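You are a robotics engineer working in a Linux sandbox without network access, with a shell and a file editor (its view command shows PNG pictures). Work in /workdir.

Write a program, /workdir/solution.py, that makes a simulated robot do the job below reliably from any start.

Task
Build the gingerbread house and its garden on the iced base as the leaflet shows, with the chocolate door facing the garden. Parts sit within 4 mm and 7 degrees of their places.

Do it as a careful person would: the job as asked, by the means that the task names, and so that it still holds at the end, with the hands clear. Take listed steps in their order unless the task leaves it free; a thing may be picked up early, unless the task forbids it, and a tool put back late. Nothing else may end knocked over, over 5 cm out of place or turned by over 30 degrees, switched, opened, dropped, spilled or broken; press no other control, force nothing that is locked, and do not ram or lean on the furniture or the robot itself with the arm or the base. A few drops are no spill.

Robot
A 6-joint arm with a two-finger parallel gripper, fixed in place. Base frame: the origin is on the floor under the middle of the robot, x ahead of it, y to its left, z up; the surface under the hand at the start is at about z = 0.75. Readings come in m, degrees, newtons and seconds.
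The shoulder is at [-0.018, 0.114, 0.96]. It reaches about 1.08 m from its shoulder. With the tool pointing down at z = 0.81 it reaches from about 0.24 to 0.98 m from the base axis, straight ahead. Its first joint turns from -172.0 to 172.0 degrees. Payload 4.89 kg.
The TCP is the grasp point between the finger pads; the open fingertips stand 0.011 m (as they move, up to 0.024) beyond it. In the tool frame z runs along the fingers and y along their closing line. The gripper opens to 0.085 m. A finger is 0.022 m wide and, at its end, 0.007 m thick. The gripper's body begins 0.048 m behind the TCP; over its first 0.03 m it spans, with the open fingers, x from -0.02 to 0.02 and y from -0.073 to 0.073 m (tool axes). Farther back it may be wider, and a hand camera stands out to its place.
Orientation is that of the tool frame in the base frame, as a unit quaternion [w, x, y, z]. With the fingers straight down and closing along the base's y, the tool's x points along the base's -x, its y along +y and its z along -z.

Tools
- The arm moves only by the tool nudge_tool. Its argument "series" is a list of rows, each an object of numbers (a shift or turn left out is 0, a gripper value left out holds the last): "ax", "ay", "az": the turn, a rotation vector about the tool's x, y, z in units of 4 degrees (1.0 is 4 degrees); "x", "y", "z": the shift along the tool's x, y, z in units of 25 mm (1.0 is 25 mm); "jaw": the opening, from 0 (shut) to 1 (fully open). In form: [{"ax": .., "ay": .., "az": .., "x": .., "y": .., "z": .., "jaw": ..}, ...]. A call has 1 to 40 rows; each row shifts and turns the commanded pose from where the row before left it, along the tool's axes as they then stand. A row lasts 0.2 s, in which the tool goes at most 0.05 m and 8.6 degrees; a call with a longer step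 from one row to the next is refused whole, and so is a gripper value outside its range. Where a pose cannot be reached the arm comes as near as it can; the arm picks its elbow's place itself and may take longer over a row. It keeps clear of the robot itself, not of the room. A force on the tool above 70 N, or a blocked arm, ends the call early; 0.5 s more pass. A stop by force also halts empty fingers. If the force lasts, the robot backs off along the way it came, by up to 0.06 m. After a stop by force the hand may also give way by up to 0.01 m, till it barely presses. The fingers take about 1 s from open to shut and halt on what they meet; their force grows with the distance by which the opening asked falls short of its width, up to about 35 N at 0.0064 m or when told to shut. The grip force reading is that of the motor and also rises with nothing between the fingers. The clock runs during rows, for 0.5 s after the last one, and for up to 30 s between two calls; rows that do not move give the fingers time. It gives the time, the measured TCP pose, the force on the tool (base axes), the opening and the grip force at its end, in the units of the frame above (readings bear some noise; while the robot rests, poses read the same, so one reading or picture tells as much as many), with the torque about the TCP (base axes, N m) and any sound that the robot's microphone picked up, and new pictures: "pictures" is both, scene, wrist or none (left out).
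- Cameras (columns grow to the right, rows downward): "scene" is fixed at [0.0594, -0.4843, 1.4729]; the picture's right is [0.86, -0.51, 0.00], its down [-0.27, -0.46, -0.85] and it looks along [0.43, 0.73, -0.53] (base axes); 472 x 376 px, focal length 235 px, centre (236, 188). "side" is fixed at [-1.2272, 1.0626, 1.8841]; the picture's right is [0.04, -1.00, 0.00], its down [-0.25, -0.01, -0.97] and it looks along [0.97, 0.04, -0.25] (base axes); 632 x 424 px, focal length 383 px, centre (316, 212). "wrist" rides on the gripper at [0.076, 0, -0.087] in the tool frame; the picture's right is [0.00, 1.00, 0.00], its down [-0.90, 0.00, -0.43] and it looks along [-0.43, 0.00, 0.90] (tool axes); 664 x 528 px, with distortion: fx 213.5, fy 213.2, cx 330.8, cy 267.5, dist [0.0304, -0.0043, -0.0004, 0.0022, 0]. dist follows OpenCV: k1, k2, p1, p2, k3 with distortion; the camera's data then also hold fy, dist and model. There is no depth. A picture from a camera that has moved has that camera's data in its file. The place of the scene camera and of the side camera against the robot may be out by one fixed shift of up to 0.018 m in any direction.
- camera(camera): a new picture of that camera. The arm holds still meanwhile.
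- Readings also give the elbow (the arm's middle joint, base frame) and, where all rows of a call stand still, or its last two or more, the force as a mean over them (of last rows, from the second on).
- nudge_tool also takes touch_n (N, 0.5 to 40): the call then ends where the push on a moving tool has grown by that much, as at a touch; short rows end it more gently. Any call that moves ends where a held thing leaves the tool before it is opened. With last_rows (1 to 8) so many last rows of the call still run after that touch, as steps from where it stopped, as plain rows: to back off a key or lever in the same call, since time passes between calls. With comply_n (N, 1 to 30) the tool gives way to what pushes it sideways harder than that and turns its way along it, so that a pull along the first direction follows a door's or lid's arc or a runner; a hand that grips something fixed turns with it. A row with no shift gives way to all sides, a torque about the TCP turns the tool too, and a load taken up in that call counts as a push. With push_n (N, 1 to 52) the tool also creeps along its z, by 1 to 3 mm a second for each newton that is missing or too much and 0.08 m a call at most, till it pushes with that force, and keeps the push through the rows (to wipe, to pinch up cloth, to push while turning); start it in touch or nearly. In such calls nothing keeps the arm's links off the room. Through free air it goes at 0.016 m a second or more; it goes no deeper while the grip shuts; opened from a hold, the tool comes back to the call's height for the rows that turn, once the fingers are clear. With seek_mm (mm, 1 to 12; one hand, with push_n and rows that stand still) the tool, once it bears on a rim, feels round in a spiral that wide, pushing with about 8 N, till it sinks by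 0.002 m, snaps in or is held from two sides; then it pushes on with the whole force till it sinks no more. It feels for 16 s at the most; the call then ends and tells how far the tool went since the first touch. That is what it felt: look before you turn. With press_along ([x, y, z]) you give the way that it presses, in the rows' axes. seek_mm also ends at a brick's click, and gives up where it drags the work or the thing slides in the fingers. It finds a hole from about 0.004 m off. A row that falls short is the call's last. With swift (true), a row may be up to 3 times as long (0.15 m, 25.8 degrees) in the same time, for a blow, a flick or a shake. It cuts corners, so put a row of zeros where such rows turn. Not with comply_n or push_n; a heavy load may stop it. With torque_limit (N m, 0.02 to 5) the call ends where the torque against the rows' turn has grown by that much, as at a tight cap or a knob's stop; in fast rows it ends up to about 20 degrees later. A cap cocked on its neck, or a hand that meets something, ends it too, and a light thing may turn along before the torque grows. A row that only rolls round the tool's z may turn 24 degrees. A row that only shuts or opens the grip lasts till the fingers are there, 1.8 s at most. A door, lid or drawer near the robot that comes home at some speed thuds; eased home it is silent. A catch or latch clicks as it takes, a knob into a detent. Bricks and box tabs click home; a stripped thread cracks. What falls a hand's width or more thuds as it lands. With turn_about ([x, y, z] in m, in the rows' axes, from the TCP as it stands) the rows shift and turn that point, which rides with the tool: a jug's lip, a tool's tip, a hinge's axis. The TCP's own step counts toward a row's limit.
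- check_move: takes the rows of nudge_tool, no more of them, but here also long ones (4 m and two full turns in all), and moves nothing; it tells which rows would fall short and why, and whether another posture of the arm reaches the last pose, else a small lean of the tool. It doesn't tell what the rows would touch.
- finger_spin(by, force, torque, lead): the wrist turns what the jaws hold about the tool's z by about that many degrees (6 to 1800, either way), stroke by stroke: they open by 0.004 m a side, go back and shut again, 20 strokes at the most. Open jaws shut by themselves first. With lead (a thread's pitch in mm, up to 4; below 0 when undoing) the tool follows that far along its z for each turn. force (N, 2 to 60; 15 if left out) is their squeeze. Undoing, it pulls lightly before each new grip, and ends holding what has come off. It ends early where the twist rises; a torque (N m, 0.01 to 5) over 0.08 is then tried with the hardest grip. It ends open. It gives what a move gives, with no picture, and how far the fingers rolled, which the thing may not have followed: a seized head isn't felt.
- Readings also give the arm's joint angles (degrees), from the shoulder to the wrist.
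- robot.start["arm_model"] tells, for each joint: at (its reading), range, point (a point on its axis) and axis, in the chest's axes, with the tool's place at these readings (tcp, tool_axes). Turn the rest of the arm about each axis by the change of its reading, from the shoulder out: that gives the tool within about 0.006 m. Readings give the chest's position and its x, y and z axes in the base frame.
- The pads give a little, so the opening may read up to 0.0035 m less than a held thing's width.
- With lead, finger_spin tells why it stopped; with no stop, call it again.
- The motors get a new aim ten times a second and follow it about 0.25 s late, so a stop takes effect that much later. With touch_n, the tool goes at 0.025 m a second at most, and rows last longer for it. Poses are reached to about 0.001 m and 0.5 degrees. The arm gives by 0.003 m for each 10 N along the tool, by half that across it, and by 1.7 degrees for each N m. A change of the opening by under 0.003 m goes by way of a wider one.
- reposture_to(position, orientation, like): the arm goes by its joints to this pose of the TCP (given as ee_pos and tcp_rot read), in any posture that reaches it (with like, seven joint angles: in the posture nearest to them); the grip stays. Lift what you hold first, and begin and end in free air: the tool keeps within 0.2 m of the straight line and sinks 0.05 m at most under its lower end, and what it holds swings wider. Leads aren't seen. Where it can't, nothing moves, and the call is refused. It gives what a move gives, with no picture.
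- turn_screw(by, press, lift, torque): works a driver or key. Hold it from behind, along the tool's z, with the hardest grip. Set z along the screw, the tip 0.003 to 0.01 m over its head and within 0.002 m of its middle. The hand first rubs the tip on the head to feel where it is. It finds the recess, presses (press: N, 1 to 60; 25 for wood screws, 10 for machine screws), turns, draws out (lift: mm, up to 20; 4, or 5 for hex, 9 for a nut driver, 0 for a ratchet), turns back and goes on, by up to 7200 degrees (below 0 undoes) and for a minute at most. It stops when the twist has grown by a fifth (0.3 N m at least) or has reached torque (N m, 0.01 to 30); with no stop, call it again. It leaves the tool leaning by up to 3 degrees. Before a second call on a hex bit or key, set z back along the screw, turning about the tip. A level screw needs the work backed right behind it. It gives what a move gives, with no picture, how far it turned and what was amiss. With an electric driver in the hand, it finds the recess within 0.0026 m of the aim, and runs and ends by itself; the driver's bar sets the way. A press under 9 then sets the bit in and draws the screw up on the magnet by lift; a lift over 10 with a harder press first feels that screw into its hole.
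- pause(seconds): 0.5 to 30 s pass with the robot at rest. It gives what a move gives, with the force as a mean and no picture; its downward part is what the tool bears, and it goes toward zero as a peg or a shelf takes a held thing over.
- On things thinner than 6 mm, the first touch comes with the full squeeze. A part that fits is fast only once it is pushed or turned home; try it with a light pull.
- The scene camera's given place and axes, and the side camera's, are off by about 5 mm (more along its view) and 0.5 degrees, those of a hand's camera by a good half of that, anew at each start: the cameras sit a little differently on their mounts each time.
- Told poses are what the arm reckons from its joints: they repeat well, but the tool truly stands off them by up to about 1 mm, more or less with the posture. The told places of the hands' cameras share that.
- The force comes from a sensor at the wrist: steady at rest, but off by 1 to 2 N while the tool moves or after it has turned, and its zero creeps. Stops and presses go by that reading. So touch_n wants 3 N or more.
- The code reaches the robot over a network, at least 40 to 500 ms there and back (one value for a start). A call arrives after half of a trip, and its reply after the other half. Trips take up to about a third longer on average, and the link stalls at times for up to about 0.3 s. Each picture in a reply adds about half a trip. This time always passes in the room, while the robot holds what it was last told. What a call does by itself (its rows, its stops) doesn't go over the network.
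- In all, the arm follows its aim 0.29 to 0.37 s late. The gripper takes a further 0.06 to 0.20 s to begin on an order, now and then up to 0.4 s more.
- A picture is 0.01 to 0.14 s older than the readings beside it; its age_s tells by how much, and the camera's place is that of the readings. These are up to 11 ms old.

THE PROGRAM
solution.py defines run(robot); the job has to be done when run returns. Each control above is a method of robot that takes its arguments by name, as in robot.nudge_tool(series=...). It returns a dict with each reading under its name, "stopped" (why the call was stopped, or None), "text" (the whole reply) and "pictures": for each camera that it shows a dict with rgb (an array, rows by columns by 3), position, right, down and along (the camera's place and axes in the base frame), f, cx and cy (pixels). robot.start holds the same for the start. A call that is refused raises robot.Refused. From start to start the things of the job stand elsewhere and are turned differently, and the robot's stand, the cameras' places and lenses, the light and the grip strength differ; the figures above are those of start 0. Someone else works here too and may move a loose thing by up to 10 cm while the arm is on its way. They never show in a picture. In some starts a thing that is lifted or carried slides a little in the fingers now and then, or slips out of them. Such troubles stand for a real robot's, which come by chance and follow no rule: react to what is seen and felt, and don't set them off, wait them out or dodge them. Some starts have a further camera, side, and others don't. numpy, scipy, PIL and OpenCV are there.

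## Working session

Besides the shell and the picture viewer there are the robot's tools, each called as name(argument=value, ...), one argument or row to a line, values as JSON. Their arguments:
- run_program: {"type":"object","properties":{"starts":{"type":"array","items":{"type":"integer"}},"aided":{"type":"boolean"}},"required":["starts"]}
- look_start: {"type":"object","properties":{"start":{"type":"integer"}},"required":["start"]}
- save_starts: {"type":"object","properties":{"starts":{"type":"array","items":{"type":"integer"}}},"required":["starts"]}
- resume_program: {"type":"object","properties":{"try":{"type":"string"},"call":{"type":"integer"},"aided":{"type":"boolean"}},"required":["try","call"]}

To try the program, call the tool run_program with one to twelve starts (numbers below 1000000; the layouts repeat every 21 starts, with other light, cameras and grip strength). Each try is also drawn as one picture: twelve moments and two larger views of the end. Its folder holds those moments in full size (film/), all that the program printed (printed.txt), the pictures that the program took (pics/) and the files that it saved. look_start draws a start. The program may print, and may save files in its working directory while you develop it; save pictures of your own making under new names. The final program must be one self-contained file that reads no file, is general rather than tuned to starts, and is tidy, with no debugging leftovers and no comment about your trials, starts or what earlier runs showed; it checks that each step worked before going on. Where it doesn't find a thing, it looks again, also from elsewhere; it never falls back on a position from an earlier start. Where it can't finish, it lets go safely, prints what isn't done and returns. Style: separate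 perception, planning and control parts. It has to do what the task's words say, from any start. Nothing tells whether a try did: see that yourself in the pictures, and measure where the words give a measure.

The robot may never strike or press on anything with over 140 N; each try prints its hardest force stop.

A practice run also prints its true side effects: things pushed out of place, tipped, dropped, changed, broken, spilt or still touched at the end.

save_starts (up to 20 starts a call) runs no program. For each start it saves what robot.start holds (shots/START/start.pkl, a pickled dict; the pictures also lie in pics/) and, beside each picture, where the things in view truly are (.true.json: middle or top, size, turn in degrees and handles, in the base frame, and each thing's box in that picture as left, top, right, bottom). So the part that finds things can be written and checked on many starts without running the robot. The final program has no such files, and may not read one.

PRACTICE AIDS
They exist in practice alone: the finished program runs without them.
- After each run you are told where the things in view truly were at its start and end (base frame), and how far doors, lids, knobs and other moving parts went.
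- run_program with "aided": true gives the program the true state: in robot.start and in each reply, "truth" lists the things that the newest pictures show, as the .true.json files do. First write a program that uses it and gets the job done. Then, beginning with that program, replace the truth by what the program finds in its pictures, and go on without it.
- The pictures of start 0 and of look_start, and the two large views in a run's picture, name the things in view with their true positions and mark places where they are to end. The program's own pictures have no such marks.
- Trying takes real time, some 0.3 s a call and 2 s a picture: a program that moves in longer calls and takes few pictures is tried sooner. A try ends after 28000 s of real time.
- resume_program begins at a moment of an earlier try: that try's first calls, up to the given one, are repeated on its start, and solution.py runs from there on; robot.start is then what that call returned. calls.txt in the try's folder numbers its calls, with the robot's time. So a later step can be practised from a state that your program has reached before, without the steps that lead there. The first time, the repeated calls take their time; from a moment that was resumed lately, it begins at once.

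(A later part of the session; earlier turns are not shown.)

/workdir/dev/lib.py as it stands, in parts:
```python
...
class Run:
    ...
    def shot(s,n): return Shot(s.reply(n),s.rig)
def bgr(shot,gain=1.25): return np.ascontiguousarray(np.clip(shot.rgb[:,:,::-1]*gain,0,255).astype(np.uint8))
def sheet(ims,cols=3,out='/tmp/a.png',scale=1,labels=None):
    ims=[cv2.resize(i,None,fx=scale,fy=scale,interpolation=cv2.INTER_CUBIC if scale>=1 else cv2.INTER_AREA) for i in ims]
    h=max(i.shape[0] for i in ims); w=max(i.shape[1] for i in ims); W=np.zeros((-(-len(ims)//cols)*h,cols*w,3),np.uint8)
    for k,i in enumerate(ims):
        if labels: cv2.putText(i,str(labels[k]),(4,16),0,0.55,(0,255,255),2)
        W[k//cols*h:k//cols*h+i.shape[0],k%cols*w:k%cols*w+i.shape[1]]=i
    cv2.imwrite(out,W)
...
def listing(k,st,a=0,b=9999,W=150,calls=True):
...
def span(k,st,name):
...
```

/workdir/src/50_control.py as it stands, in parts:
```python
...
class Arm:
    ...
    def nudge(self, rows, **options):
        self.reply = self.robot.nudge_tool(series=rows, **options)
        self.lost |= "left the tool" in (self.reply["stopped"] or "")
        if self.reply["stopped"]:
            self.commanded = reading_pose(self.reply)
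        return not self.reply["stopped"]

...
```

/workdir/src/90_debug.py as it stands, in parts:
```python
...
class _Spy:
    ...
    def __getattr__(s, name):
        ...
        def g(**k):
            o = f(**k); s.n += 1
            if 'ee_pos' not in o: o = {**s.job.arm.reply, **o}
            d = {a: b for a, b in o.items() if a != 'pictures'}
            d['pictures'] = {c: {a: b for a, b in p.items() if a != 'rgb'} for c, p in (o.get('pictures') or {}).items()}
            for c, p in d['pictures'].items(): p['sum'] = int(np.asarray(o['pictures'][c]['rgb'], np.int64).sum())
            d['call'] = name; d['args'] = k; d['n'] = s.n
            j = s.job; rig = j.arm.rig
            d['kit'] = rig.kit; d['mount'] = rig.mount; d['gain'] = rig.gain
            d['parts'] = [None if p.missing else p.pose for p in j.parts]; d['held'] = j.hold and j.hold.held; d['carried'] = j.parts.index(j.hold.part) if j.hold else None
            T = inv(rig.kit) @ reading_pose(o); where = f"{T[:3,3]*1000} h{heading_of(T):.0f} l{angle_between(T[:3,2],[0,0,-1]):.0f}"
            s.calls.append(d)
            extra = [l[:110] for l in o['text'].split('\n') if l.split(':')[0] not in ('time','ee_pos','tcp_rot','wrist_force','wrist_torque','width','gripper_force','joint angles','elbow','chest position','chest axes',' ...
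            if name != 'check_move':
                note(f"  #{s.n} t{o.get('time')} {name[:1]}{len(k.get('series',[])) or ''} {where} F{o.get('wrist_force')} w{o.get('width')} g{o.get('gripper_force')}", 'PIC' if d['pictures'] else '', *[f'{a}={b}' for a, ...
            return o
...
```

```bash
cd /workdir/dev && cat > /tmp/t.py <<'E'
from lib import *
for st in (107,109):
    a,b=span(25,st,'pop')[0]
    print(st,a,b); listing(25,st,a,b,175)
E
python3 - < /tmp/t.py | cut -c1-230
```

```text
107 149 215
 #149 t410.1 n9 [190.46 -23.28 54.32] h160 l0 F[-0.4, 0.1, 0.1] w0.0349 g0.0 PIC 
fit cake pop [ 195.11 -25.30  -6.02 -101.76 -22.86 -122.14] [ 0.04 -0.10 -0.24 -0.10 0.00 -0.02] 0.952 grip 15 0.035 23.644 [ 221.31 -165.01  -6.02  0.00 -79.60  0.0
 #150 t412.0 n3 [189.33 -22.85 46.72] h160 l0 F[-0.1, -0.3, 0.3] w0.0349 g0.1 
 #151 t414.6 n10 [189.76 -22.71 14.52] h160 l0 F[-0.4, 0.1, 0.1] w0.0349 g0.0 touch_n=4 stopped in row 9: the force on the tool changed by as much as was asked; the command 
 #152 t415.7 n1 [189.76 -22.71 14.82] h160 l0 F[-0.1, -0.1, 0.1] w0.0349 g0.1 
 #153 t417.9 n6 [189.26 -23.49 54.62] h160 l0 F[-0.1, -0.1, -1.0] w0.0349 g0.0 
trouble: the fingers did not get hold of it
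 #154 t427.7 n32 [189.26 -23.63 54.62] h-19 l0 F[-5.0, -1.1, 0.4] w0.0349 g0.1 PIC 
fit cake pop [ 195.55 -25.24  -6.02 -101.44 -23.32 -121.75] [-0.08 0.13 0.42 0.57 -0.00 0.10] 0.942 grip 38 0.035 23.858 [ 221.31 -165.01  -6.02  0.00 -79.60  0.0
 #155 t429.7 n3 [189.68 -22.78 47.32] h-19 l0 F[-4.7, -1.3, 1.1] w0.0349 g0.0 
 #156 t432.3 n10 [190.25 -23.35 14.32] h-19 l0 F[0.4, 0.3, -0.5] w0.0349 g0.1 touch_n=4 stopped in row 9: the force on the tool changed by as much as was asked; the command 
 #157 t433.4 n1 [190.18 -23.42 14.32] h-19 l0 F[0.2, 0.5, -0.6] w0.0349 g0.1 
 #158 t435.6 n6 [189.97 -23.63 54.52] h-19 l0 F[0.4, 0.6, -1.1] w0.0349 g0.1 
trouble: the fingers did not get hold of it
 #159 t445.1 n32 [190.25 -23.35 54.82] h161 l0 F[4.9, 1.2, -1.6] w0.0349 g0.1 PIC 
fit cake pop [ 191.54 -19.33  -6.02 -98.83 -26.90 -118.62] [ 0.18 -7.07 -1.01 4.48 -0.00 0.82] 0.97 grip 15 0.035 29.649 [ 221.31 -165.01  -6.02  0.00 -79.60  0.00
 #160 t451.7 n18 [193.15 -13.80 54.62] h76 l0 F[2.7, 0.9, -0.8] w0.0349 g0.0 PIC 
fit cake pop [ 191.65 -18.91  -6.02 -98.09 -27.88 -117.73] [-0.06 -0.30 0.30 1.26 -0.00 0.23] 0.942 grip 54 0.035 22.801 [ 226.80 -178.22  -6.02  31.15 -75.19  37.3
 #161 t453.7 n3 [192.30 -13.09 47.02] h77 l0 F[2.7, 0.6, -0.2] w0.0349 g0.1 
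 #162 t456.7 n10 [193.29 -12.81 9.12] h77 l0 F[0.5, -0.1, -0.5] w0.0349 g0.1 touch_n=4 
 #163 t458.9 n1 [193.29 -12.81 9.32] h77 l0 F[0.5, -0.4, -0.3] w0.0223 g0.7 stopped in row 1: the held thing left the tool; the commanded pose is now the measured one 
 #164 t460.1 p [193.29 -12.81 9.32] h77 l0 F[0.2, 0.1, -0.5] w0.0223 g0.3 seconds=0.5 
 #165 t461.3 p [193.29 -12.81 9.32] h77 l0 F[0.4, 0.1, -0.5] w0.0223 g0.1 seconds=0.5 
 #166 t463.1 n2 [193.29 -12.81 9.32] h77 l0 F[0.3, 0.1, 0.0] w0.0227 g1.2 
 #167 t464.3 p [193.29 -12.81 9.32] h77 l0 F[0.4, -0.1, -0.3] w0.0223 g0.6 seconds=0.5 
 #168 t465.5 p [193.29 -12.81 9.32] h77 l0 F[0.2, -0.1, -0.3] w0.0223 g0.6 seconds=0.5 
 #169 t466.7 p [193.29 -12.81 9.32] h77 l0 F[0.2, 0.2, -0.3] w0.0223 g0.7 seconds=0.5 
 #170 t468.4 n2 [193.29 -12.81 9.32] h77 l0 F[0.2, 0.1, -0.2] w0.0223 g1.6 
 #171 t468.4 c [193.29 -12.81 9.32] h77 l0 F[0.2, 0.1, -0.2] w0.0223 g1.6 PIC taken 
 #172 t470.8 n5 [192.87 -13.09 24.02] h77 l0 F[0.4, 0.1, -1.1] w0.022 g0.7 PIC TRUE [ 0.50 -0.10 -0.10] tilt 80 yaw 117
  follow 0.76 [-1.11 0.03 2.07 -0.00 -0.00 0.00] 0.82 2.345
 #173 t480.1 n38 [ 227.11 -184.77 29.22] h-90 l0 F[-4.0, -0.6, 0.5] w0.022 g0.9 PIC TRUE [ 0.50 -0.40  0.20] tilt 80 yaw -50
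  follow 0.62 [-1.97 0.08 2.86 -0.00 -0.00 0.00] 0.82 3.478
 #174 t482.2 n4 [ 226.27 -184.21 24.32] h-90 l0 F[-3.5, -0.9, 0.9] w0.022 g1.1 
 #175 t483.9 n4 [ 226.69 -184.63 24.42] h-90 l0 F[-3.4, -1.4, 0.5] w0.022 g1.4 
  align 1 [-0.28 0.07 0.13] 0.288
 #176 t486.8 n10 [ 226.83 -184.63 9.42] h-90 l0 F[-0.2, 0.0, 0.0] w0.022 g0.8 touch_n=3 
 #177 t488.1 n1 [ 226.83 -184.63 9.52] h-90 l0 F[-0.2, 0.2, 0.4] w0.0299 g0.0 
 #178 t490.2 n6 [ 226.69 -184.49 53.92] h-90 l0 F[-0.3, 0.0, 0.0] w0.0299 g0.2 PIC 
 #179 t495.2 n15 [ 220.96 -184.85 54.82] h-135 l44 F[0.2, 2.4, -1.2] w0.0349 g0.0 PIC 
fit cake pop [ 226.88 -178.09  -6.02  31.65 -75.05  37.98] [ 0.03 0.03 -0.15 0.72 0.00 0.13] 0.866 grip 7 0.035 1.811 None
 #180 t497.2 n3 [ 221.32 -184.21 45.92] h-134 l44 F[0.3, 2.3, 0.1] w0.0349 g0.0 
 #181 t500.1 n10 [ 221.03 -184.07 9.12] h-134 l44 F[0.2, 0.3, -0.1] w0.0349 g0.0 touch_n=4 
 #182 t501.4 n1 [ 221.03 -184.07 9.12] h-134 l44 F[0.4, 0.5, -0.2] w0.0223 g0.8 
 #183 t502.6 p [ 221.03 -184.07 9.12] h-134 l44 F[0.2, 0.6, -0.4] w0.0223 g0.4 seconds=0.5 
 #184 t503.8 p [ 221.03 -184.07 9.12] h-134 l44 F[0.1, 0.4, -0.3] w0.0223 g0.8 seconds=0.5 
 #185 t505.1 p [ 221.03 -184.07 9.12] h-134 l44 F[0.0, 0.4, -0.2] w0.0223 g0.1 seconds=0.5 
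 #186 t506.8 n2 [ 221.03 -184.07 9.12] h-134 l44 F[0.1, 0.2, -0.4] w0.0223 g0.4 
 #187 t508.6 n2 [ 221.03 -184.07 9.12] h-134 l44 F[0.3, 0.2, 0.0] w0.022 g1.7 
 #188 t508.6 c [ 221.03 -184.07 9.12] h-134 l44 F[0.3, 0.2, 0.0] w0.022 g1.7 PIC taken 
 #189 t510.8 n5 [ 220.40 -184.99 23.52] h-134 l44 F[-0.1, 0.0, -0.7] w0.022 g0.9 PIC TRUE [ 0.40 -0.30 -0.20] tilt 79 yaw -50
  follow 0.59 [-2.36 0.04 3.87 -0.00 0.00 -0.00] 0.94 4.531
 #190 t521.0 n40 [ 27.56 -97.97 72.62] h65 l34 F[2.7, 0.8, -2.1] w0.022 g1.1 
 #191 t524.7 n14 [-27.39 -73.72 77.02] h120 l36 F[4.1, 0.6, -2.0] w0.022 g1.4 
 #192 t526.2 n3 [-26.97 -73.02 67.62] h120 l36 F[4.2, 0.8, -1.7] w0.022 g0.9 PIC TRUE [ 2.90 -0.40 -3.80] tilt 0 yaw -177
  follow 0.56 [ 0.82 -0.12 -2.11 0.00 -0.00 0.00] 0.97 2.265
  register [-0.14 -0.07 0.12 -0.02 -0.02 0.05] 212
 #193 t528.4 n4 [-28.45 -71.67 63.82] h120 l36 F[4.1, 0.8, -1.4] w0.022 g1.5 
 #194 t530.2 n4 [-28.38 -71.60 64.12] h120 l36 F[3.8, 1.1, -2.1] w0.022 g1.0 
 #195 t531.8 n4 [-27.60 -72.24 63.92] h120 l36 F[4.0, 1.0, -1.9] w0.022 g1.2 
 #196 t533.6 n4 [-28.80 -72.59 63.82] h120 l36 F[3.9, 1.2, -2.0] w0.022 g1.2 
 #197 t535.3 n4 [-28.03 -71.82 64.52] h120 l36 F[4.0, 1.1, -2.2] w0.022 g1.5 
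  align 4 [ 0.33 0.19 0.47] 0.383
 #198 t537.0 n12 [-28.17 -71.53 59.62] h120 l36 F[-0.1, 0.3, 0.3] w0.0216 g1.0 PIC touch_n=5 stopped in row 6: the held thing left the tool; the commanded pose is now the me TRUE [ 0.30 -0.10 -4.10] tilt 0 yaw -177
  follow 0.32 [-1.78 -0.01 -2.56 0.00 -0.00 0.00] 0.94 3.114
  seated [-0.02 0.26 13.17 0.28 0.21 0.02] [-0.21 0.50 13.18 -0.21 0.50 13.18]
 #199 t539.1 n3 [-28.24 -71.74 63.32] h120 l36 F[-0.1, 0.0, -0.9] w0.022 g1.2 PIC TRUE [ 1.80 -0.30 -1.70] tilt 0 yaw -177
  follow 0.97 [ 0.01 0.01 -0.01 -0.00 -0.00 -0.00] 0.97 0.02
  register [-0.22 0.05 -0.04 -0.03 -0.01 0.06] 208
 #200 t541.4 n4 [-28.17 -71.82 61.42] h120 l36 F[-0.1, -0.1, -0.3] w0.022 g1.3 
 #201 t543.1 n4 [-27.74 -72.66 60.82] h120 l36 F[-0.1, 0.2, 0.2] w0.022 g0.7 
 #202 t544.8 n4 [-28.45 -72.38 60.32] h120 l36 F[0.1, 0.0, 0.0] w0.022 g1.1 
  align 2 [-0.30 -0.03 -0.47] 0.299
 #203 t548.1 n12 [-29.09 -71.89 46.62] h120 l36 F[0.0, 0.0, 0.0] w0.0212 g0.1 PIC touch_n=5 TRUE [-16.90   0.20   8.40] tilt 48 yaw -163
  follow 0.47 [-3.45 0.02 -3.16 -0.00 -0.00 -0.00] 0.41 4.684
  seated [-0.02 -0.80 0.27 -0.16 0.06 0.04] [-0.08 -0.94 0.27 -0.08 -0.94 0.27]
 #204 t549.8 n1 [-29.02 -71.82 46.72] h120 l36 F[0.3, 0.3, 0.2] w0.0302 g0.2 
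 #205 t552.0 n6 [-28.87 -71.96 91.52] h120 l36 F[0.1, 0.1, -0.5] w0.0302 g0.1 PIC 
  inspect [ 0.14 0.44 -0.30 0.00 0.00 -0.00] 0.553 0.162
  inspect [ 1.04 -3.53 -1.84 -0.00 0.00 0.00] 4.116 0.241
 #206 t556.4 n13 [-36.09 -37.45 165.02] h90 l0 F[-0.1, -2.5, 0.4] w0.0403 g0.1 PIC 
 #207 t559.6 n9 [-125.41 18.33 89.62] h90 l10 F[0.4, -2.9, 1.5] w0.0403 g0.1 PIC 
 #208 t562.8 n9 [-24.65 18.13 165.62] h90 l10 F[-0.4, -2.5, 1.2] w0.0403 g0.0 PIC 
search cake pop [-75.48 -21.87 -9.72] [-75.48 -21.87 -9.72 -29.93 -80.57 -32.99] 0.0
 #209 t566.9 n11 [199.31 -90.66 138.72] h90 l0 F[-0.1, -2.0, 1.3] w0.0403 g0.1 PIC 
 #210 t571.7 n16 [-181.71 114.63 91.62] h90 l10 F[-0.1, -2.7, 1.3] w0.0403 g0.1 PIC 
 #211 t574.6 n7 [-82.08 115.28 114.22] h90 l10 F[-0.2, -2.3, 1.2] w0.0403 g0.1 PIC 
 #212 t577.4 n7 [-132.13 24.90 90.32] h90 l5 F[-0.2, -2.4, 1.1] w0.0403 g0.1 PIC 
search cake pop [-131.97  75.00  29.26] [-126.55  76.92  31.15  0.00  -0.00 169.67] 0.0
 #213 t580.7 n7 [-150.02 22.57 89.62] h90 l10 F[0.5, -2.6, 1.0] w0.0403 g0.0 PIC 
 #214 t583.9 n8 [-49.39 22.93 140.42] h90 l10 F[-0.2, -2.7, 0.9] w0.0403 g0.2 PIC 
 #215 t586.9 n7 [-99.80 -67.94 114.52] h90 l5 F[-0.4, -2.0, 0.6] w0.0403 g0.0 PIC 
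search cake pop [-99.69 -17.43 -8.38] [-99.91 -18.00 -8.35 -27.92 -76.58 -33.22] 1.0
TROUBLE there is no room to grip it
real time 938.635 cpu 73.363 3.13.15 (main, Aug 5 2026, 12:25:43) [GCC 15.3.0]
109 166 207
 #166 t404.8 n40 [166.72 -92.94 112.11] h-60 l48 F[-12.6, -1.7, -1.8] w0.0348 g0.1 
 #167 t407.9 n12 [ 183.74 -101.75 51.91] h-106 l57 F[-13.2, -1.9, -1.1] w0.0348 g0.0 PIC 
fit cake pop [189.31 -92.13 -5.42 51.86 -90.34 43.06] [ 0.16 -1.64 0.77 -0.89 0.08 0.17] 0.848 grip 9 0.035 7.392 None
 #168 t409.6 n3 [ 184.67 -103.09 45.51] h-107 l57 F[-12.9, -1.7, -1.2] w0.0348 g0.0 
 #169 t412.2 n10 [ 184.39 -102.95 6.51] h-107 l57 F[0.0, -0.3, 0.2] w0.0348 g0.0 touch_n=4 
 #170 t413.3 n1 [ 184.39 -102.95 6.51] h-107 l57 F[-0.1, -0.4, 0.0] w0.0228 g0.7 
 #171 t414.3 p [ 184.39 -102.95 6.51] h-107 l57 F[-0.2, -0.3, -0.2] w0.0228 g0.2 seconds=0.5 
 #172 t415.4 p [ 184.39 -102.95 6.51] h-107 l57 F[-0.1, -0.3, -0.1] w0.0228 g0.6 seconds=0.5 
 #173 t416.4 p [ 184.39 -102.95 6.51] h-107 l57 F[-0.2, -0.2, 0.0] w0.0228 g0.3 seconds=0.5 
 #174 t417.9 n2 [ 184.39 -102.95 6.61] h-107 l57 F[0.0, -0.1, 0.3] w0.0223 g0.5 
 #175 t418.9 p [ 184.39 -102.95 6.61] h-107 l57 F[-0.2, 0.0, 0.0] w0.0223 g0.1 seconds=0.5 
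 #176 t420.6 n2 [ 184.39 -103.09 6.61] h-107 l57 F[-0.4, -0.1, -0.2] w0.0216 g1.3 
 #177 t421.6 p [ 184.39 -103.09 6.61] h-107 l57 F[-0.1, -0.3, 0.1] w0.0216 g1.1 seconds=0.5 
 #178 t422.8 p [ 184.32 -103.02 6.61] h-107 l57 F[-0.1, 0.0, 0.0] w0.0216 g0.9 seconds=0.5 
 #179 t423.8 p [ 184.32 -103.02 6.61] h-107 l57 F[-0.4, -0.3, 0.2] w0.0216 g1.4 seconds=0.5 
 #180 t420.6 c [ 184.39 -103.09 6.61] h-107 l57 F[-0.4, -0.1, -0.2] w0.0216 g1.3 PIC taken 
 #181 t425.8 n6 [ 184.17 -103.02 22.01] h-107 l57 F[0.1, 0.2, -0.9] w0.0216 g0.6 PIC TRUE [-0.30  0.20  2.00] tilt 100 yaw -30
  follow 0.64 [-2.30 -0.03 3.83 0.00 0.00 0.00] 0.94 4.469
 #182 t435.7 n40 [ 0.49 -82.46 70.71] h96 l45 F[8.2, 1.0, -0.6] w0.0216 g0.7 
 #183 t437.6 n9 [-23.95 -75.04 75.41] h123 l44 F[9.2, 1.4, -0.7] w0.0216 g0.9 stopped in row 7: the held thing left the tool; the commanded pose is now the measured one 
 #184 t437.6 c [-23.95 -75.04 75.41] h123 l44 F[9.2, 1.4, -0.7] w0.0216 g0.9 PIC taken TRUE [ 1.80  0.60 -0.90] tilt 7 yaw -161
  follow 0.48 [ 1.43 -0.15 -0.49 0.00 0.00 0.00] 0.84 1.517
 #185 t439.9 n5 [-28.06 -74.21 75.51] h127 l45 F[10.0, 1.4, -0.2] w0.0216 g1.0 
 #186 t441.1 n3 [-29.47 -74.36 66.11] h127 l45 F[9.5, 1.6, -0.4] w0.0216 g0.5 PIC TRUE [ 1.10  1.60 -0.40] tilt 4 yaw -158
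  follow 0.97 [ 0.37 -0.08 -0.60 0.00 0.00 0.00] 0.94 0.707
  register [ 0.14 -0.57 -0.02 -0.09 0.13 0.08] 205
 #187 t443.2 n4 [-28.84 -73.72 64.11] h127 l45 F[9.6, 1.7, -0.5] w0.0216 g0.8 
 #188 t444.6 n4 [-28.41 -74.29 63.91] h127 l45 F[9.2, 2.0, -0.3] w0.0216 g0.8 
  align 1 [ 0.21 -0.03 0.03] 0.217
 #189 t447.7 n12 [-27.98 -74.85 49.41] h127 l45 F[0.4, -0.2, 0.4] w0.0216 g0.5 PIC touch_n=5 TRUE [-8.50  0.10 -8.80] tilt 2 yaw -157
  follow 0.22 [-9.20 -0.01 -8.39 0.00 -0.00 0.00] 0.85 12.451
  seated [ 0.14 -2.15 12.22 -0.10 0.22 -0.14] [-0.05 -2.23 12.22 -0.05 -2.23 12.22]
 #190 t449.4 n3 [-26.30 -73.43 54.81] h127 l45 F[0.2, -0.3, -0.5] w0.0216 g0.4 PIC TRUE [ 0.90  0.40 -0.00] tilt 2 yaw -158
  follow 0.79 [ 0.19 -0.01 -0.41 -0.00 -0.00 0.00] 0.85 0.458
  register [ 0.23 -0.62 0.21 -0.08 0.11 0.05] 187
 #191 t451.3 n4 [-26.23 -73.21 51.91] h127 l45 F[0.2, -0.1, 0.0] w0.0216 g0.1 
 #192 t452.8 n4 [-25.16 -74.97 51.81] h127 l45 F[0.4, 0.2, -0.1] w0.0216 g0.7 
 #193 t454.2 n4 [-25.73 -74.13 51.61] h127 l45 F[0.1, 0.1, 0.0] w0.0216 g0.4 
  align 2 [-0.04 0.14 -0.30] 0.149
 #194 t457.3 n12 [-26.01 -74.13 37.11] h127 l45 F[0.4, 0.0, 0.2] w0.0211 g0.0 PIC touch_n=5 TRUE [-13.30  -8.30   5.00] tilt 33 yaw -161
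  follow 0.12 [ 1.11 0.02 -2.96 -0.00 -0.00 -0.00] 0.23 3.158
trouble: it is not seen in the fingers as it was
 #195 t459.7 n7 [-25.66 -74.20 57.61] h127 l45 F[0.0, -0.1, -0.2] w0.0211 g0.1 
 #196 t468.9 n40 [ 159.89 -122.04 23.61] h-75 l54 F[-9.3, -1.2, -0.1] w0.0211 g0.1 
 #197 t471.3 n9 [187.23 -93.24 32.61] h-106 l57 F[-9.8, -1.4, 0.4] w0.0211 g0.1 PIC TRUE [-113.00 -163.20 -134.10] tilt 89 yaw -36
  follow 0.0 [ 4.24 0.04 2.04 0.00 0.00 -0.00] 0.0 4.703
trouble again: it is not seen in the fingers as it was
 #198 t474.0 n8 [187.23 -93.24 12.11] h-106 l57 F[-0.1, -0.2, 0.3] w0.0211 g0.1 touch_n=3 
 #199 t475.3 n1 [187.23 -93.24 12.11] h-106 l57 F[0.0, -0.2, 0.2] w0.0304 g0.1 
 #200 t477.1 n6 [187.16 -93.32 56.71] h-106 l57 F[0.1, -0.3, -0.6] w0.0304 g0.0 PIC 
 #201 t478.8 n5 [186.67 -93.67 150.01] h-106 l57 F[0.0, -0.1, -0.4] w0.0304 g0.0 
 #202 t488.0 n38 [189.65 -71.73 140.21] h90 l0 F[9.8, 0.6, 1.0] w0.0404 g0.1 PIC 
 #203 t493.0 n18 [-241.39 141.12 88.11] h90 l10 F[9.9, 0.6, 1.0] w0.0404 g0.0 PIC 
 #204 t495.8 n8 [-159.90 149.17 115.41] h90 l10 F[10.1, 0.6, 1.2] w0.0404 g0.0 PIC 
search cake pop [-222.98 124.56 -26.60] [-238.49 140.28 -33.77  -0.00  -0.00 -17.33] 0.0
 #205 t499.6 n9 [-78.94 4.05 115.31] h90 l10 F[10.1, 0.5, 1.0] w0.0404 g0.0 PIC 
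 #206 t502.1 n7 [ 21.47 5.20 165.11] h90 l10 F[9.9, 0.9, 1.1] w0.0404 g0.1 PIC 
 #207 t505.2 n9 [-28.70 -85.39 89.91] h90 l5 F[9.7, 1.0, 1.0] w0.0404 g0.1 PIC 
search cake pop [-28.85 -35.17 47.42] [-35.41 -32.80 41.77  0.00 -0.00 52.56] 0.672
TROUBLE there is no room to grip it
real time 846.845 cpu 66.065 3.13.15 (main, Aug 5 2026, 12:25:43) [GCC 15.3.0]
```

```bash
cd /workdir/dev && cat > /tmp/t.py <<'E'
from lib import *
ims=[];lab=[]
for st,ns in ((107,(188,189,192,198)),(109,(181,186,189,190))):
    r=Run(25,st)
    for n in ns:
        s=r.shot(n); ims.append(bgr(s,1.2)[130:400,230:430]); lab.append(f'{st} {n}')
sheet(ims,4,scale=2,labels=lab)
a,b=span(25,111,'pop')[1]
listing(25,111,a,b,150,calls=False)
E
python3 - < /tmp/t.py | cut -c1-210 | head -80
```

```text
fit cake pop [ 180.71 -178.02  -6.02  -7.08 -79.38  -8.50] [-0.11 -1.65 0.61 1.55 0.00 0.28] 0.927 grip 7 0.035 1.18 None
trouble: the fingers did not get hold of it
fit cake pop [ 181.33 -177.30  -6.02  -7.43 -79.35  -8.92] [ 0.09 0.82 -0.48 -0.49 -0.00 -0.09] 0.716 grip 6 0.035 1.598 None
trouble: the fingers did not get hold of it
fit cake pop [ 181.41 -176.88  -6.02  -7.26 -79.36  -8.71] [-0.00 0.43 0.00 0.24 0.00 0.04] 0.598 grip 4 0.035 1.916 None
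trouble: the fingers did not get hold of it
fit cake pop [ 181.64 -176.59  -6.02  -7.10 -79.37  -8.52] [ 0.03 0.33 -0.18 0.23 0.00 0.04] 0.683 grip 8 0.035 1.995 None
 #440 t925.2 n5 [ 170.08 -174.83 22.55] h170 l52 F[0.0, -0.1, -0.8] w0.0205 g0.5 PIC TRUE [ 0.30 -0.10  1.70] tilt 79 yaw -101
  follow 0.48 [-2.39 0.06 3.87 -0.00 0.00 -0.00] 0.83 4.551
 #442 t934.8 n3 [ 27.28 -71.62 69.55] h60 l28 F[1.5, 0.3, -3.4] w0.0205 g0.4 PIC TRUE [ 3.40 -0.70 -2.70] tilt 1 yaw 141
  follow 0.55 [ 1.72 0.05 -3.07 -0.00 -0.00 -0.00] 0.79 3.519
  register [-0.03 -0.19 0.12 -0.02 0.01 -0.01] 193
  align 1 [-0.15 -0.31 0.18] 0.343
 #445 t942.2 n12 [ 28.20 -72.40 52.75] h60 l28 F[0.6, 0.0, 0.5] w0.0207 g0.6 PIC touch_n=5 TRUE [ -2.40  -0.70 -11.80] tilt 1 yaw 141
  follow 0.14 [ -5.13  0.08 -10.30 -0.00 -0.00 -0.00] 0.52 11.503
  seated [ 1.04 0.29 11.64 -0.04 0.30 -0.12] [ 0.77  0.25 11.64  0.77  0.25 11.64]
 #446 t944.2 n3 [ 28.20 -70.56 57.95] h60 l28 F[0.0, 0.2, -0.5] w0.0207 g0.7 PIC TRUE [ 2.90 -0.00 -1.40] tilt 1 yaw 141
  follow 0.79 [ 1.43 0.03 -1.82 0.00 -0.00 -0.00] 0.83 2.308
  register [ 0.22 0.03 0.04 -0.02 0.04 -0.03] 183
  align 7 [ 0.43 -0.17 -0.43] 0.46
 #455 t962.0 n12 [ 29.05 -71.55 40.25] h60 l28 F[-0.3, -0.8, 0.1] w0.0205 g0.2 PIC touch_n=5 TRUE [-11.50  19.20  11.10] tilt 63 yaw 168
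  follow 0.0 [-0.02 -0.07 0.19 -0.00 -0.00 0.00] 0.0 0.207
trouble: it is not seen in the fingers as it was
 #457 t972.5 n31 [ 181.25 -175.80 29.55] h170 l52 F[-2.1, -0.5, 2.6] w0.0205 g0.0 PIC TRUE [-152.40  -75.20 -207.20] tilt 6 yaw 168
  follow 0.0 [ 0.38 0.03 0.38 0.00 0.00 -0.00] 0.0 0.538
trouble again: it is not seen in the fingers as it was
search cake pop [-145.77  84.95  22.74] [-144.92  84.51  20.41  55.74 -79.89  53.22] 0.0
search cake pop [ 29.20 -23.59 31.61] [ 22.87 -18.17 22.60 -39.20 -53.38 -64.92] 0.826
TROUBLE there is no room to grip it
real time 1493.709 cpu 76.773 3.13.15 (main, Aug 5 2026, 12:25:43) [GCC 15.3.0]
```

View /tmp/a.png

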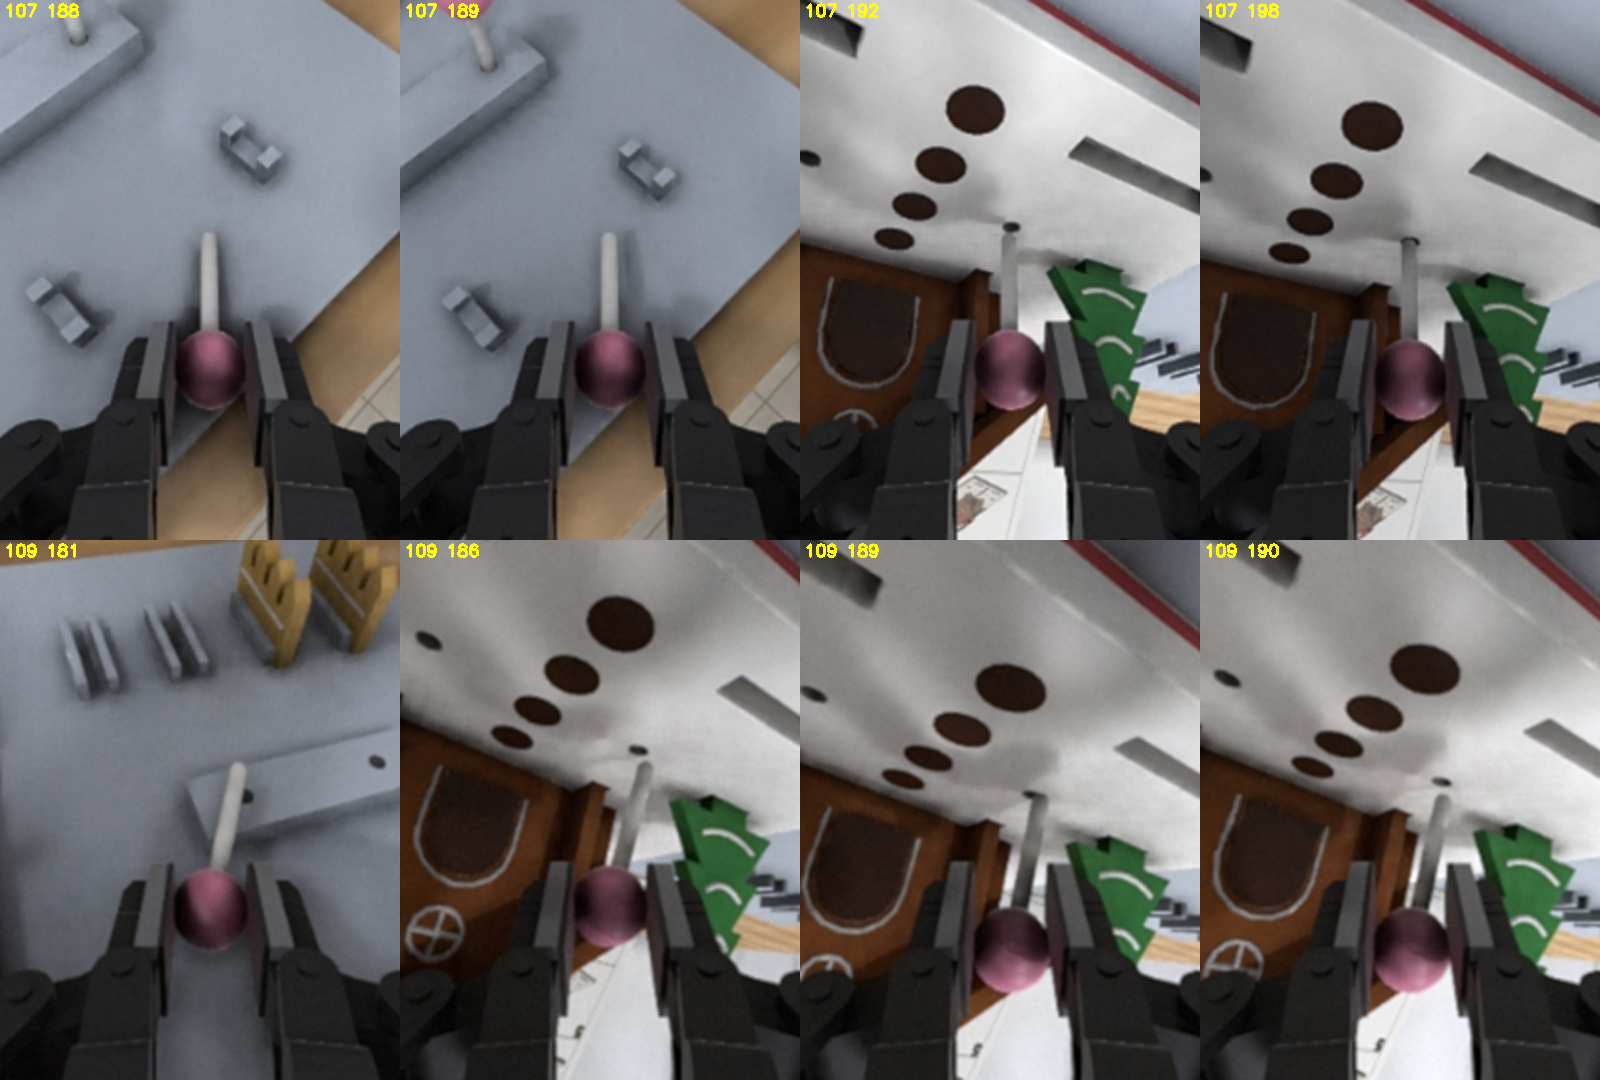

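```bash
cd /workdir/dev && cat > /tmp/t.py <<'E'
from lib import *
r=Run(25,111)
for a,b in span(25,111,'pop'):
    print('span',a,b); line=''
    for n in range(a,b):
        c=r.calls[n]
        if c['call']=='pause': line+=' %.1f'%c['gripper_force']; continue
        if c['call']=='nudge_tool' and len(c['args']['series'])<=2 and 'x' not in c['args']['series'][0]:
            line+=' | #%d ask %.1f w%.1f g%.1f%s'%(n,c['args']['series'][-1]['jaw']*85,c['width']*1000,c['gripper_force'],' SND' if 'sound' in c['text'] or 'crash' in c['text'] else '')
        else:
            if line: print(line[:900]); line=''
            if 'sound' in c['text'] or 'crash' in c['text']: print(n,[l for l in c['text'].split('\n') if 'sound' in l or 'crash' in l])
E
python3 - < /tmp/t.py; grep -i -n 'crash\|thud\|crack' /workdir/runs/025_start111/log.txt | cut -c1-250
```

```text
span 154 309
 | #157 ask 22.3 w22.8 g0.0 | #158 ask 21.9 w22.1 g0.5 0.6 0.2 0.5 | #162 ask 21.5 w22.1 g0.2 | #163 ask 21.1 w21.6 g1.1 0.3 0.6 1.5 | #167 ask 20.7 w20.7 g0.9 0.3 0.5 0.8 | #171 ask 20.7 w20.7 g0.5 0.2 | #173 ask 20.7 w20.7 g1.4 0.1 0.5 0.2 | #177 ask 20.7 w21.2 g0.1 | #178 ask 20.7 w21.2 g0.1 | #179 ask 20.7 w21.2 g0.0 | #180 ask 20.7 w20.7 g0.3 | #181 ask 20.7 w20.7 g1.0 0.0 0.5 0.1 | #185 ask 20.7 w20.7 g0.4 0.0 | #187 ask 20.7 w21.2 g0.4 0.6 0.3 0.1 | #191 ask 20.7 w21.2 g0.2 0.2 0.9 0.7 | #195 ask 20.7 w21.2 g0.4 0.0 0.5 0.2 | #199 ask 20.7 w21.2 g0.5 0.1 0.3 0.6 | #203 ask 20.7 w21.2 g0.7 0.1 0.1 0.4 | #207 ask 20.7 w21.2 g0.0 0.0 0.0 0.0 | #211 ask 20.7 w21.2 g0.2 0.0 0.1 0.0 | #215 ask 35.2 w35.2 g0.0
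 | #220 ask 22.3 w22.3 g0.1 | #221 ask 21.9 w22.1 g0.0 | #222 ask 21.5 w21.6 g0.7 0.5 0.1 0.2 | #226 ask 21.1 w21.6 g0.6 0.4 0.5 0.1 | #230 ask 20.7 w21.2 g1.0 0.5 0.0 0.8 | #234 ask 20.7 w21.2 g0.6 0.6 0.4 1.2 | #238 ask 20.7 w21.2 g0.8 0.3 0.9 0.5 | #242 ask 20.7 w21.2 g0.7 0.1 | #244 ask 20.7 w21.6 g0.9 0.6 0.2 0.1 | #248 ask 20.7 w21.6 g0.6 0.2 0.2 | #251 ask 20.7 w20.7 g0.7 0.6 0.5 1.3 | #255 ask 20.7 w21.2 g0.9 0.6 0.5 0.8 | #259 ask 20.7 w21.2 g1.1 0.3 0.2 0.0 | #263 ask 20.7 w21.2 g0.5 0.0 0.6 0.4 | #267 ask 20.7 w21.2 g0.3 0.7 0.7 0.2 | #271 ask 20.7 w20.7 g1.0 0.1 0.5 0.3 | #275 ask 20.7 w20.7 g0.5 0.9 0.5 0.9
 | #284 ask 30.2 w30.8 g0.1
 | #289 ask 22.3 w22.8 g0.1 | #290 ask 21.9 w22.1 g0.1 | #291 ask 21.5 w22.1 g0.4 | #292 ask 21.1 w21.2 g1.0 0.8 0.9 0.8 | #296 ask 20.7 w21.2 g1.1 0.7 1.0 0.8 | #300 ask 20.7 w19.6 g2.9
span 310 468
 | #313 ask 22.3 w22.3 g0.9 0.1 0.1 | #316 ask 21.9 w21.6 g0.2 | #317 ask 21.5 w21.6 g0.1 | #318 ask 21.1 w21.6 g0.1 | #319 ask 20.7 w20.7 g0.0 | #320 ask 20.7 w20.7 g0.4 | #321 ask 20.7 w20.7 g0.2 | #322 ask 20.7 w20.7 g0.1 | #323 ask 20.7 w20.7 g0.3 | #324 ask 20.7 w21.2 g1.1 0.1 0.1 0.3 | #328 ask 20.7 w21.2 g0.2 | #329 ask 20.7 w21.2 g0.4 0.3 0.0 | #332 ask 20.7 w21.2 g0.1 | #333 ask 20.7 w21.2 g0.0 | #334 ask 20.7 w21.2 g0.1 | #335 ask 20.7 w21.2 g0.0 | #336 ask 20.7 w21.2 g0.0 | #337 ask 20.7 w20.5 g0.1 | #338 ask 35.2 w35.7 g0.0
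 | #343 ask 22.3 w22.3 g0.0 | #344 ask 21.9 w22.3 g0.1 | #345 ask 21.5 w21.2 g0.1 | #346 ask 21.1 w20.7 g0.1 | #347 ask 20.7 w20.7 g0.4 | #348 ask 20.7 w21.2 g0.2 | #349 ask 20.7 w21.2 g0.2 | #350 ask 20.7 w21.2 g0.1 | #351 ask 20.7 w21.2 g0.1 | #352 ask 20.7 w21.2 g0.1 | #353 ask 20.7 w21.2 g0.0 | #354 ask 20.7 w21.2 g0.1 | #355 ask 20.7 w21.2 g0.1 | #356 ask 20.7 w20.7 g0.0 | #357 ask 20.7 w20.7 g0.8 0.9 0.7 0.1 | #361 ask 20.7 w20.7 g0.5 0.2 0.3 0.0 | #365 ask 20.7 w20.7 g0.9 0.2 0.6 0.4 | #369 ask 20.7 w21.2 g0.1 0.3 0.6 0.5 | #373 ask 20.7 w21.2 g0.4 0.4 0.6 0.1 | #377 ask 20.7 w21.2 g0.1 0.1 0.1 0.0 | #381 ask 35.2 w35.2 g0.0
 | #386 ask 22.3 w22.1 g0.0 | #387 ask 21.9 w22.1 g0.1 | #388 ask 21.5 w21.2 g0.1 | #389 ask 21.1 w21.2 g0.1 | #390 ask 20.7 w21.2 g0.0 | #391 ask 20.7 w21.2 g0.1 | #392 ask 20.7 w20.5 g0.2 | #393 ask 35.2 w35.7 g0.1
 | #398 ask 22.3 w22.3 g0.0 | #399 ask 21.9 w22.3 g0.0 | #400 ask 21.5 w21.6 g0.1 | #401 ask 21.1 w21.2 g0.3 | #402 ask 20.7 w21.2 g0.0 | #403 ask 20.7 w21.2 g0.2 | #404 ask 20.7 w21.2 g0.1 | #405 ask 20.7 w21.2 g0.1 | #406 ask 20.7 w20.5 g0.6 0.2 0.0 | #409 ask 20.7 w20.7 g0.6 0.5 0.0 0.2 | #413 ask 20.7 w21.2 g0.2 | #414 ask 20.7 w21.2 g0.5 0.0 | #416 ask 20.7 w21.2 g0.2 | #417 ask 20.7 w21.2 g0.3 0.6 0.5 0.1 | #421 ask 20.7 w21.2 g0.0 | #422 ask 20.7 w21.2 g0.2 0.1 0.1 0.0 | #426 ask 20.7 w21.2 g0.0 | #427 ask 20.7 w21.2 g0.1 0.2 0.1 0.2 | #431 ask 20.7 w21.2 g0.0 0.2 0.1 0.1 | #435 ask 20.7 w20.5 g0.7 0.7 0.6 0.2
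 | #459 ask 30.2 w30.4 g0.0
```

```bash
cd /workdir && ls dev | tr '\n' ' '; echo; ls runs | tr '\n' ' '; echo; grep -il 'stick' dev/exp* | head; for d in runs/0*; do if grep -q -i 'stick' $d/log.txt 2>/dev/null; then echo $d $(grep -i -c stick $d/log.txt); fi; done | head -30
```

```text
build.sh cam0.py ctl0.py drop.py drop.sh exp_drop.py fitbase.py lib.py mont.py src_020 sum.sh 
002_start20 003_start0 004_start0 005_start0 006_start0 007_start0 008_start0 009_start0 009_start17 009_start2 010_start0 011_start0 011_start1 011_start2 011_start3 012_start0 012_start1 013_start0 014_start0 015_start0 015_start1 016_start0 017_start0 018_start0 019_start2 019_start25 020_start100 020_start101 020_start102 020_start103 020_start104 020_start105 021_start2 021_start7 022_start10 022_start7 023_start101 023_start102 023_start103 024_start100 024_start103 024_start104 025_start106 025_start107 025_start108 025_start109 025_start110 025_start111 
runs/015_start0 2
runs/015_start1 2
runs/020_start100 2
runs/020_start101 2
runs/020_start102 2
runs/020_start103 9
runs/020_start104 9
runs/020_start105 1
runs/025_start107 2
runs/025_start109 2
runs/025_start111 2
```

```bash
cd /workdir && for d in 012_start0 013_start0 014_start0 016_start0 017_start0 018_start0 019_start2 021_start2 022_start7; do echo "## $d $(wc -l < runs/$d/log.txt)"; awk '/^def run\(robot\)/{n++} n>=1' runs/$d/solution.py | awk '/^def run\(robot\)/{c++} c==2||c==1' | grep -v '^#' | sed -n '1,200p' | grep -i -c 'stick'; done; grep -n -i 'stick' runs/016_start0/solution.py runs/017_start0/solution.py runs/018_start0/solution.py runs/019_start2/solution.py | grep -v -e candy -e 'STICK' | cut -c1-200 | head -20
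```

```text
## 012_start0 74
0
## 013_start0 
0
## 014_start0 70
0
## 016_start0 62
0
## 017_start0 263
0
## 018_start0 291
0
## 019_start2 196
0
## 021_start2 62
2
## 022_start7 93
0
runs/016_start0/solution.py:701:def aim_stick(shots, middle, allowed):
runs/016_start0/solution.py:702:    """The pose of a pop with its ball at `middle`, with the allowed stick direction that the shots show best."""
runs/016_start0/solution.py:732:    return fit(shots, POP, aim_stick(shots, middle, allowed), (1, 1, 1, 3, 3, 0.01), others)
runs/016_start0/solution.py:833:        stick = -pose[:3, 2]
runs/016_start0/solution.py:834:        lying = stick[2] > -0.9
runs/016_start0/solution.py:835:        ways = grid(np.arange(0, 360, 15) + bearing(stick), (0, -36, -44, -52)) if lying else grid(range(0, 360, 30), [0])
runs/016_start0/solution.py:838:            across, along = np.abs(stick @ tool[:3, 1]), angle_between(stick, tool[:3, 2])
runs/017_start0/solution.py:701:def aim_stick(shots, middle, allowed):
runs/017_start0/solution.py:702:    """The pose of a pop with its ball at `middle`, with the allowed stick direction that the shots show best."""
runs/017_start0/solution.py:732:    return fit(shots, POP, aim_stick(shots, middle, allowed), (1, 1, 1, 3, 3, 0.01), others)
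runs/017_start0/solution.py:833:        stick = -pose[:3, 2]
runs/017_start0/solution.py:834:        lying = stick[2] > -0.9
runs/017_start0/solution.py:835:        ways = grid(np.arange(0, 360, 15) + bearing(stick), (0, -36, -44, -52)) if lying else grid(range(0, 360, 30), [0])
runs/017_start0/solution.py:838:            across, along = np.abs(stick @ tool[:3, 1]), angle_between(stick, tool[:3, 2])
runs/018_start0/solution.py:701:def aim_stick(shots, middle, allowed):
runs/018_start0/solution.py:702:    """The pose of a pop with its ball at `middle`, with the allowed stick direction that the shots show best."""
runs/018_start0/solution.py:732:    return fit(shots, POP, aim_stick(shots, middle, allowed), (1, 1, 1, 3, 3, 0.01), others)
runs/018_start0/solution.py:833:        stick = -pose[:3, 2]
runs/018_start0/solution.py:834:        lying = stick[2] > -0.9
runs/018_start0/solution.py:835:        ways = grid(np.arange(0, 360, 15) + bearing(stick), (0, -36, -44, -52)) if lying else grid(range(0, 360, 30), [0])bash: runs/013_start0/log.txt: No such file or directory
```

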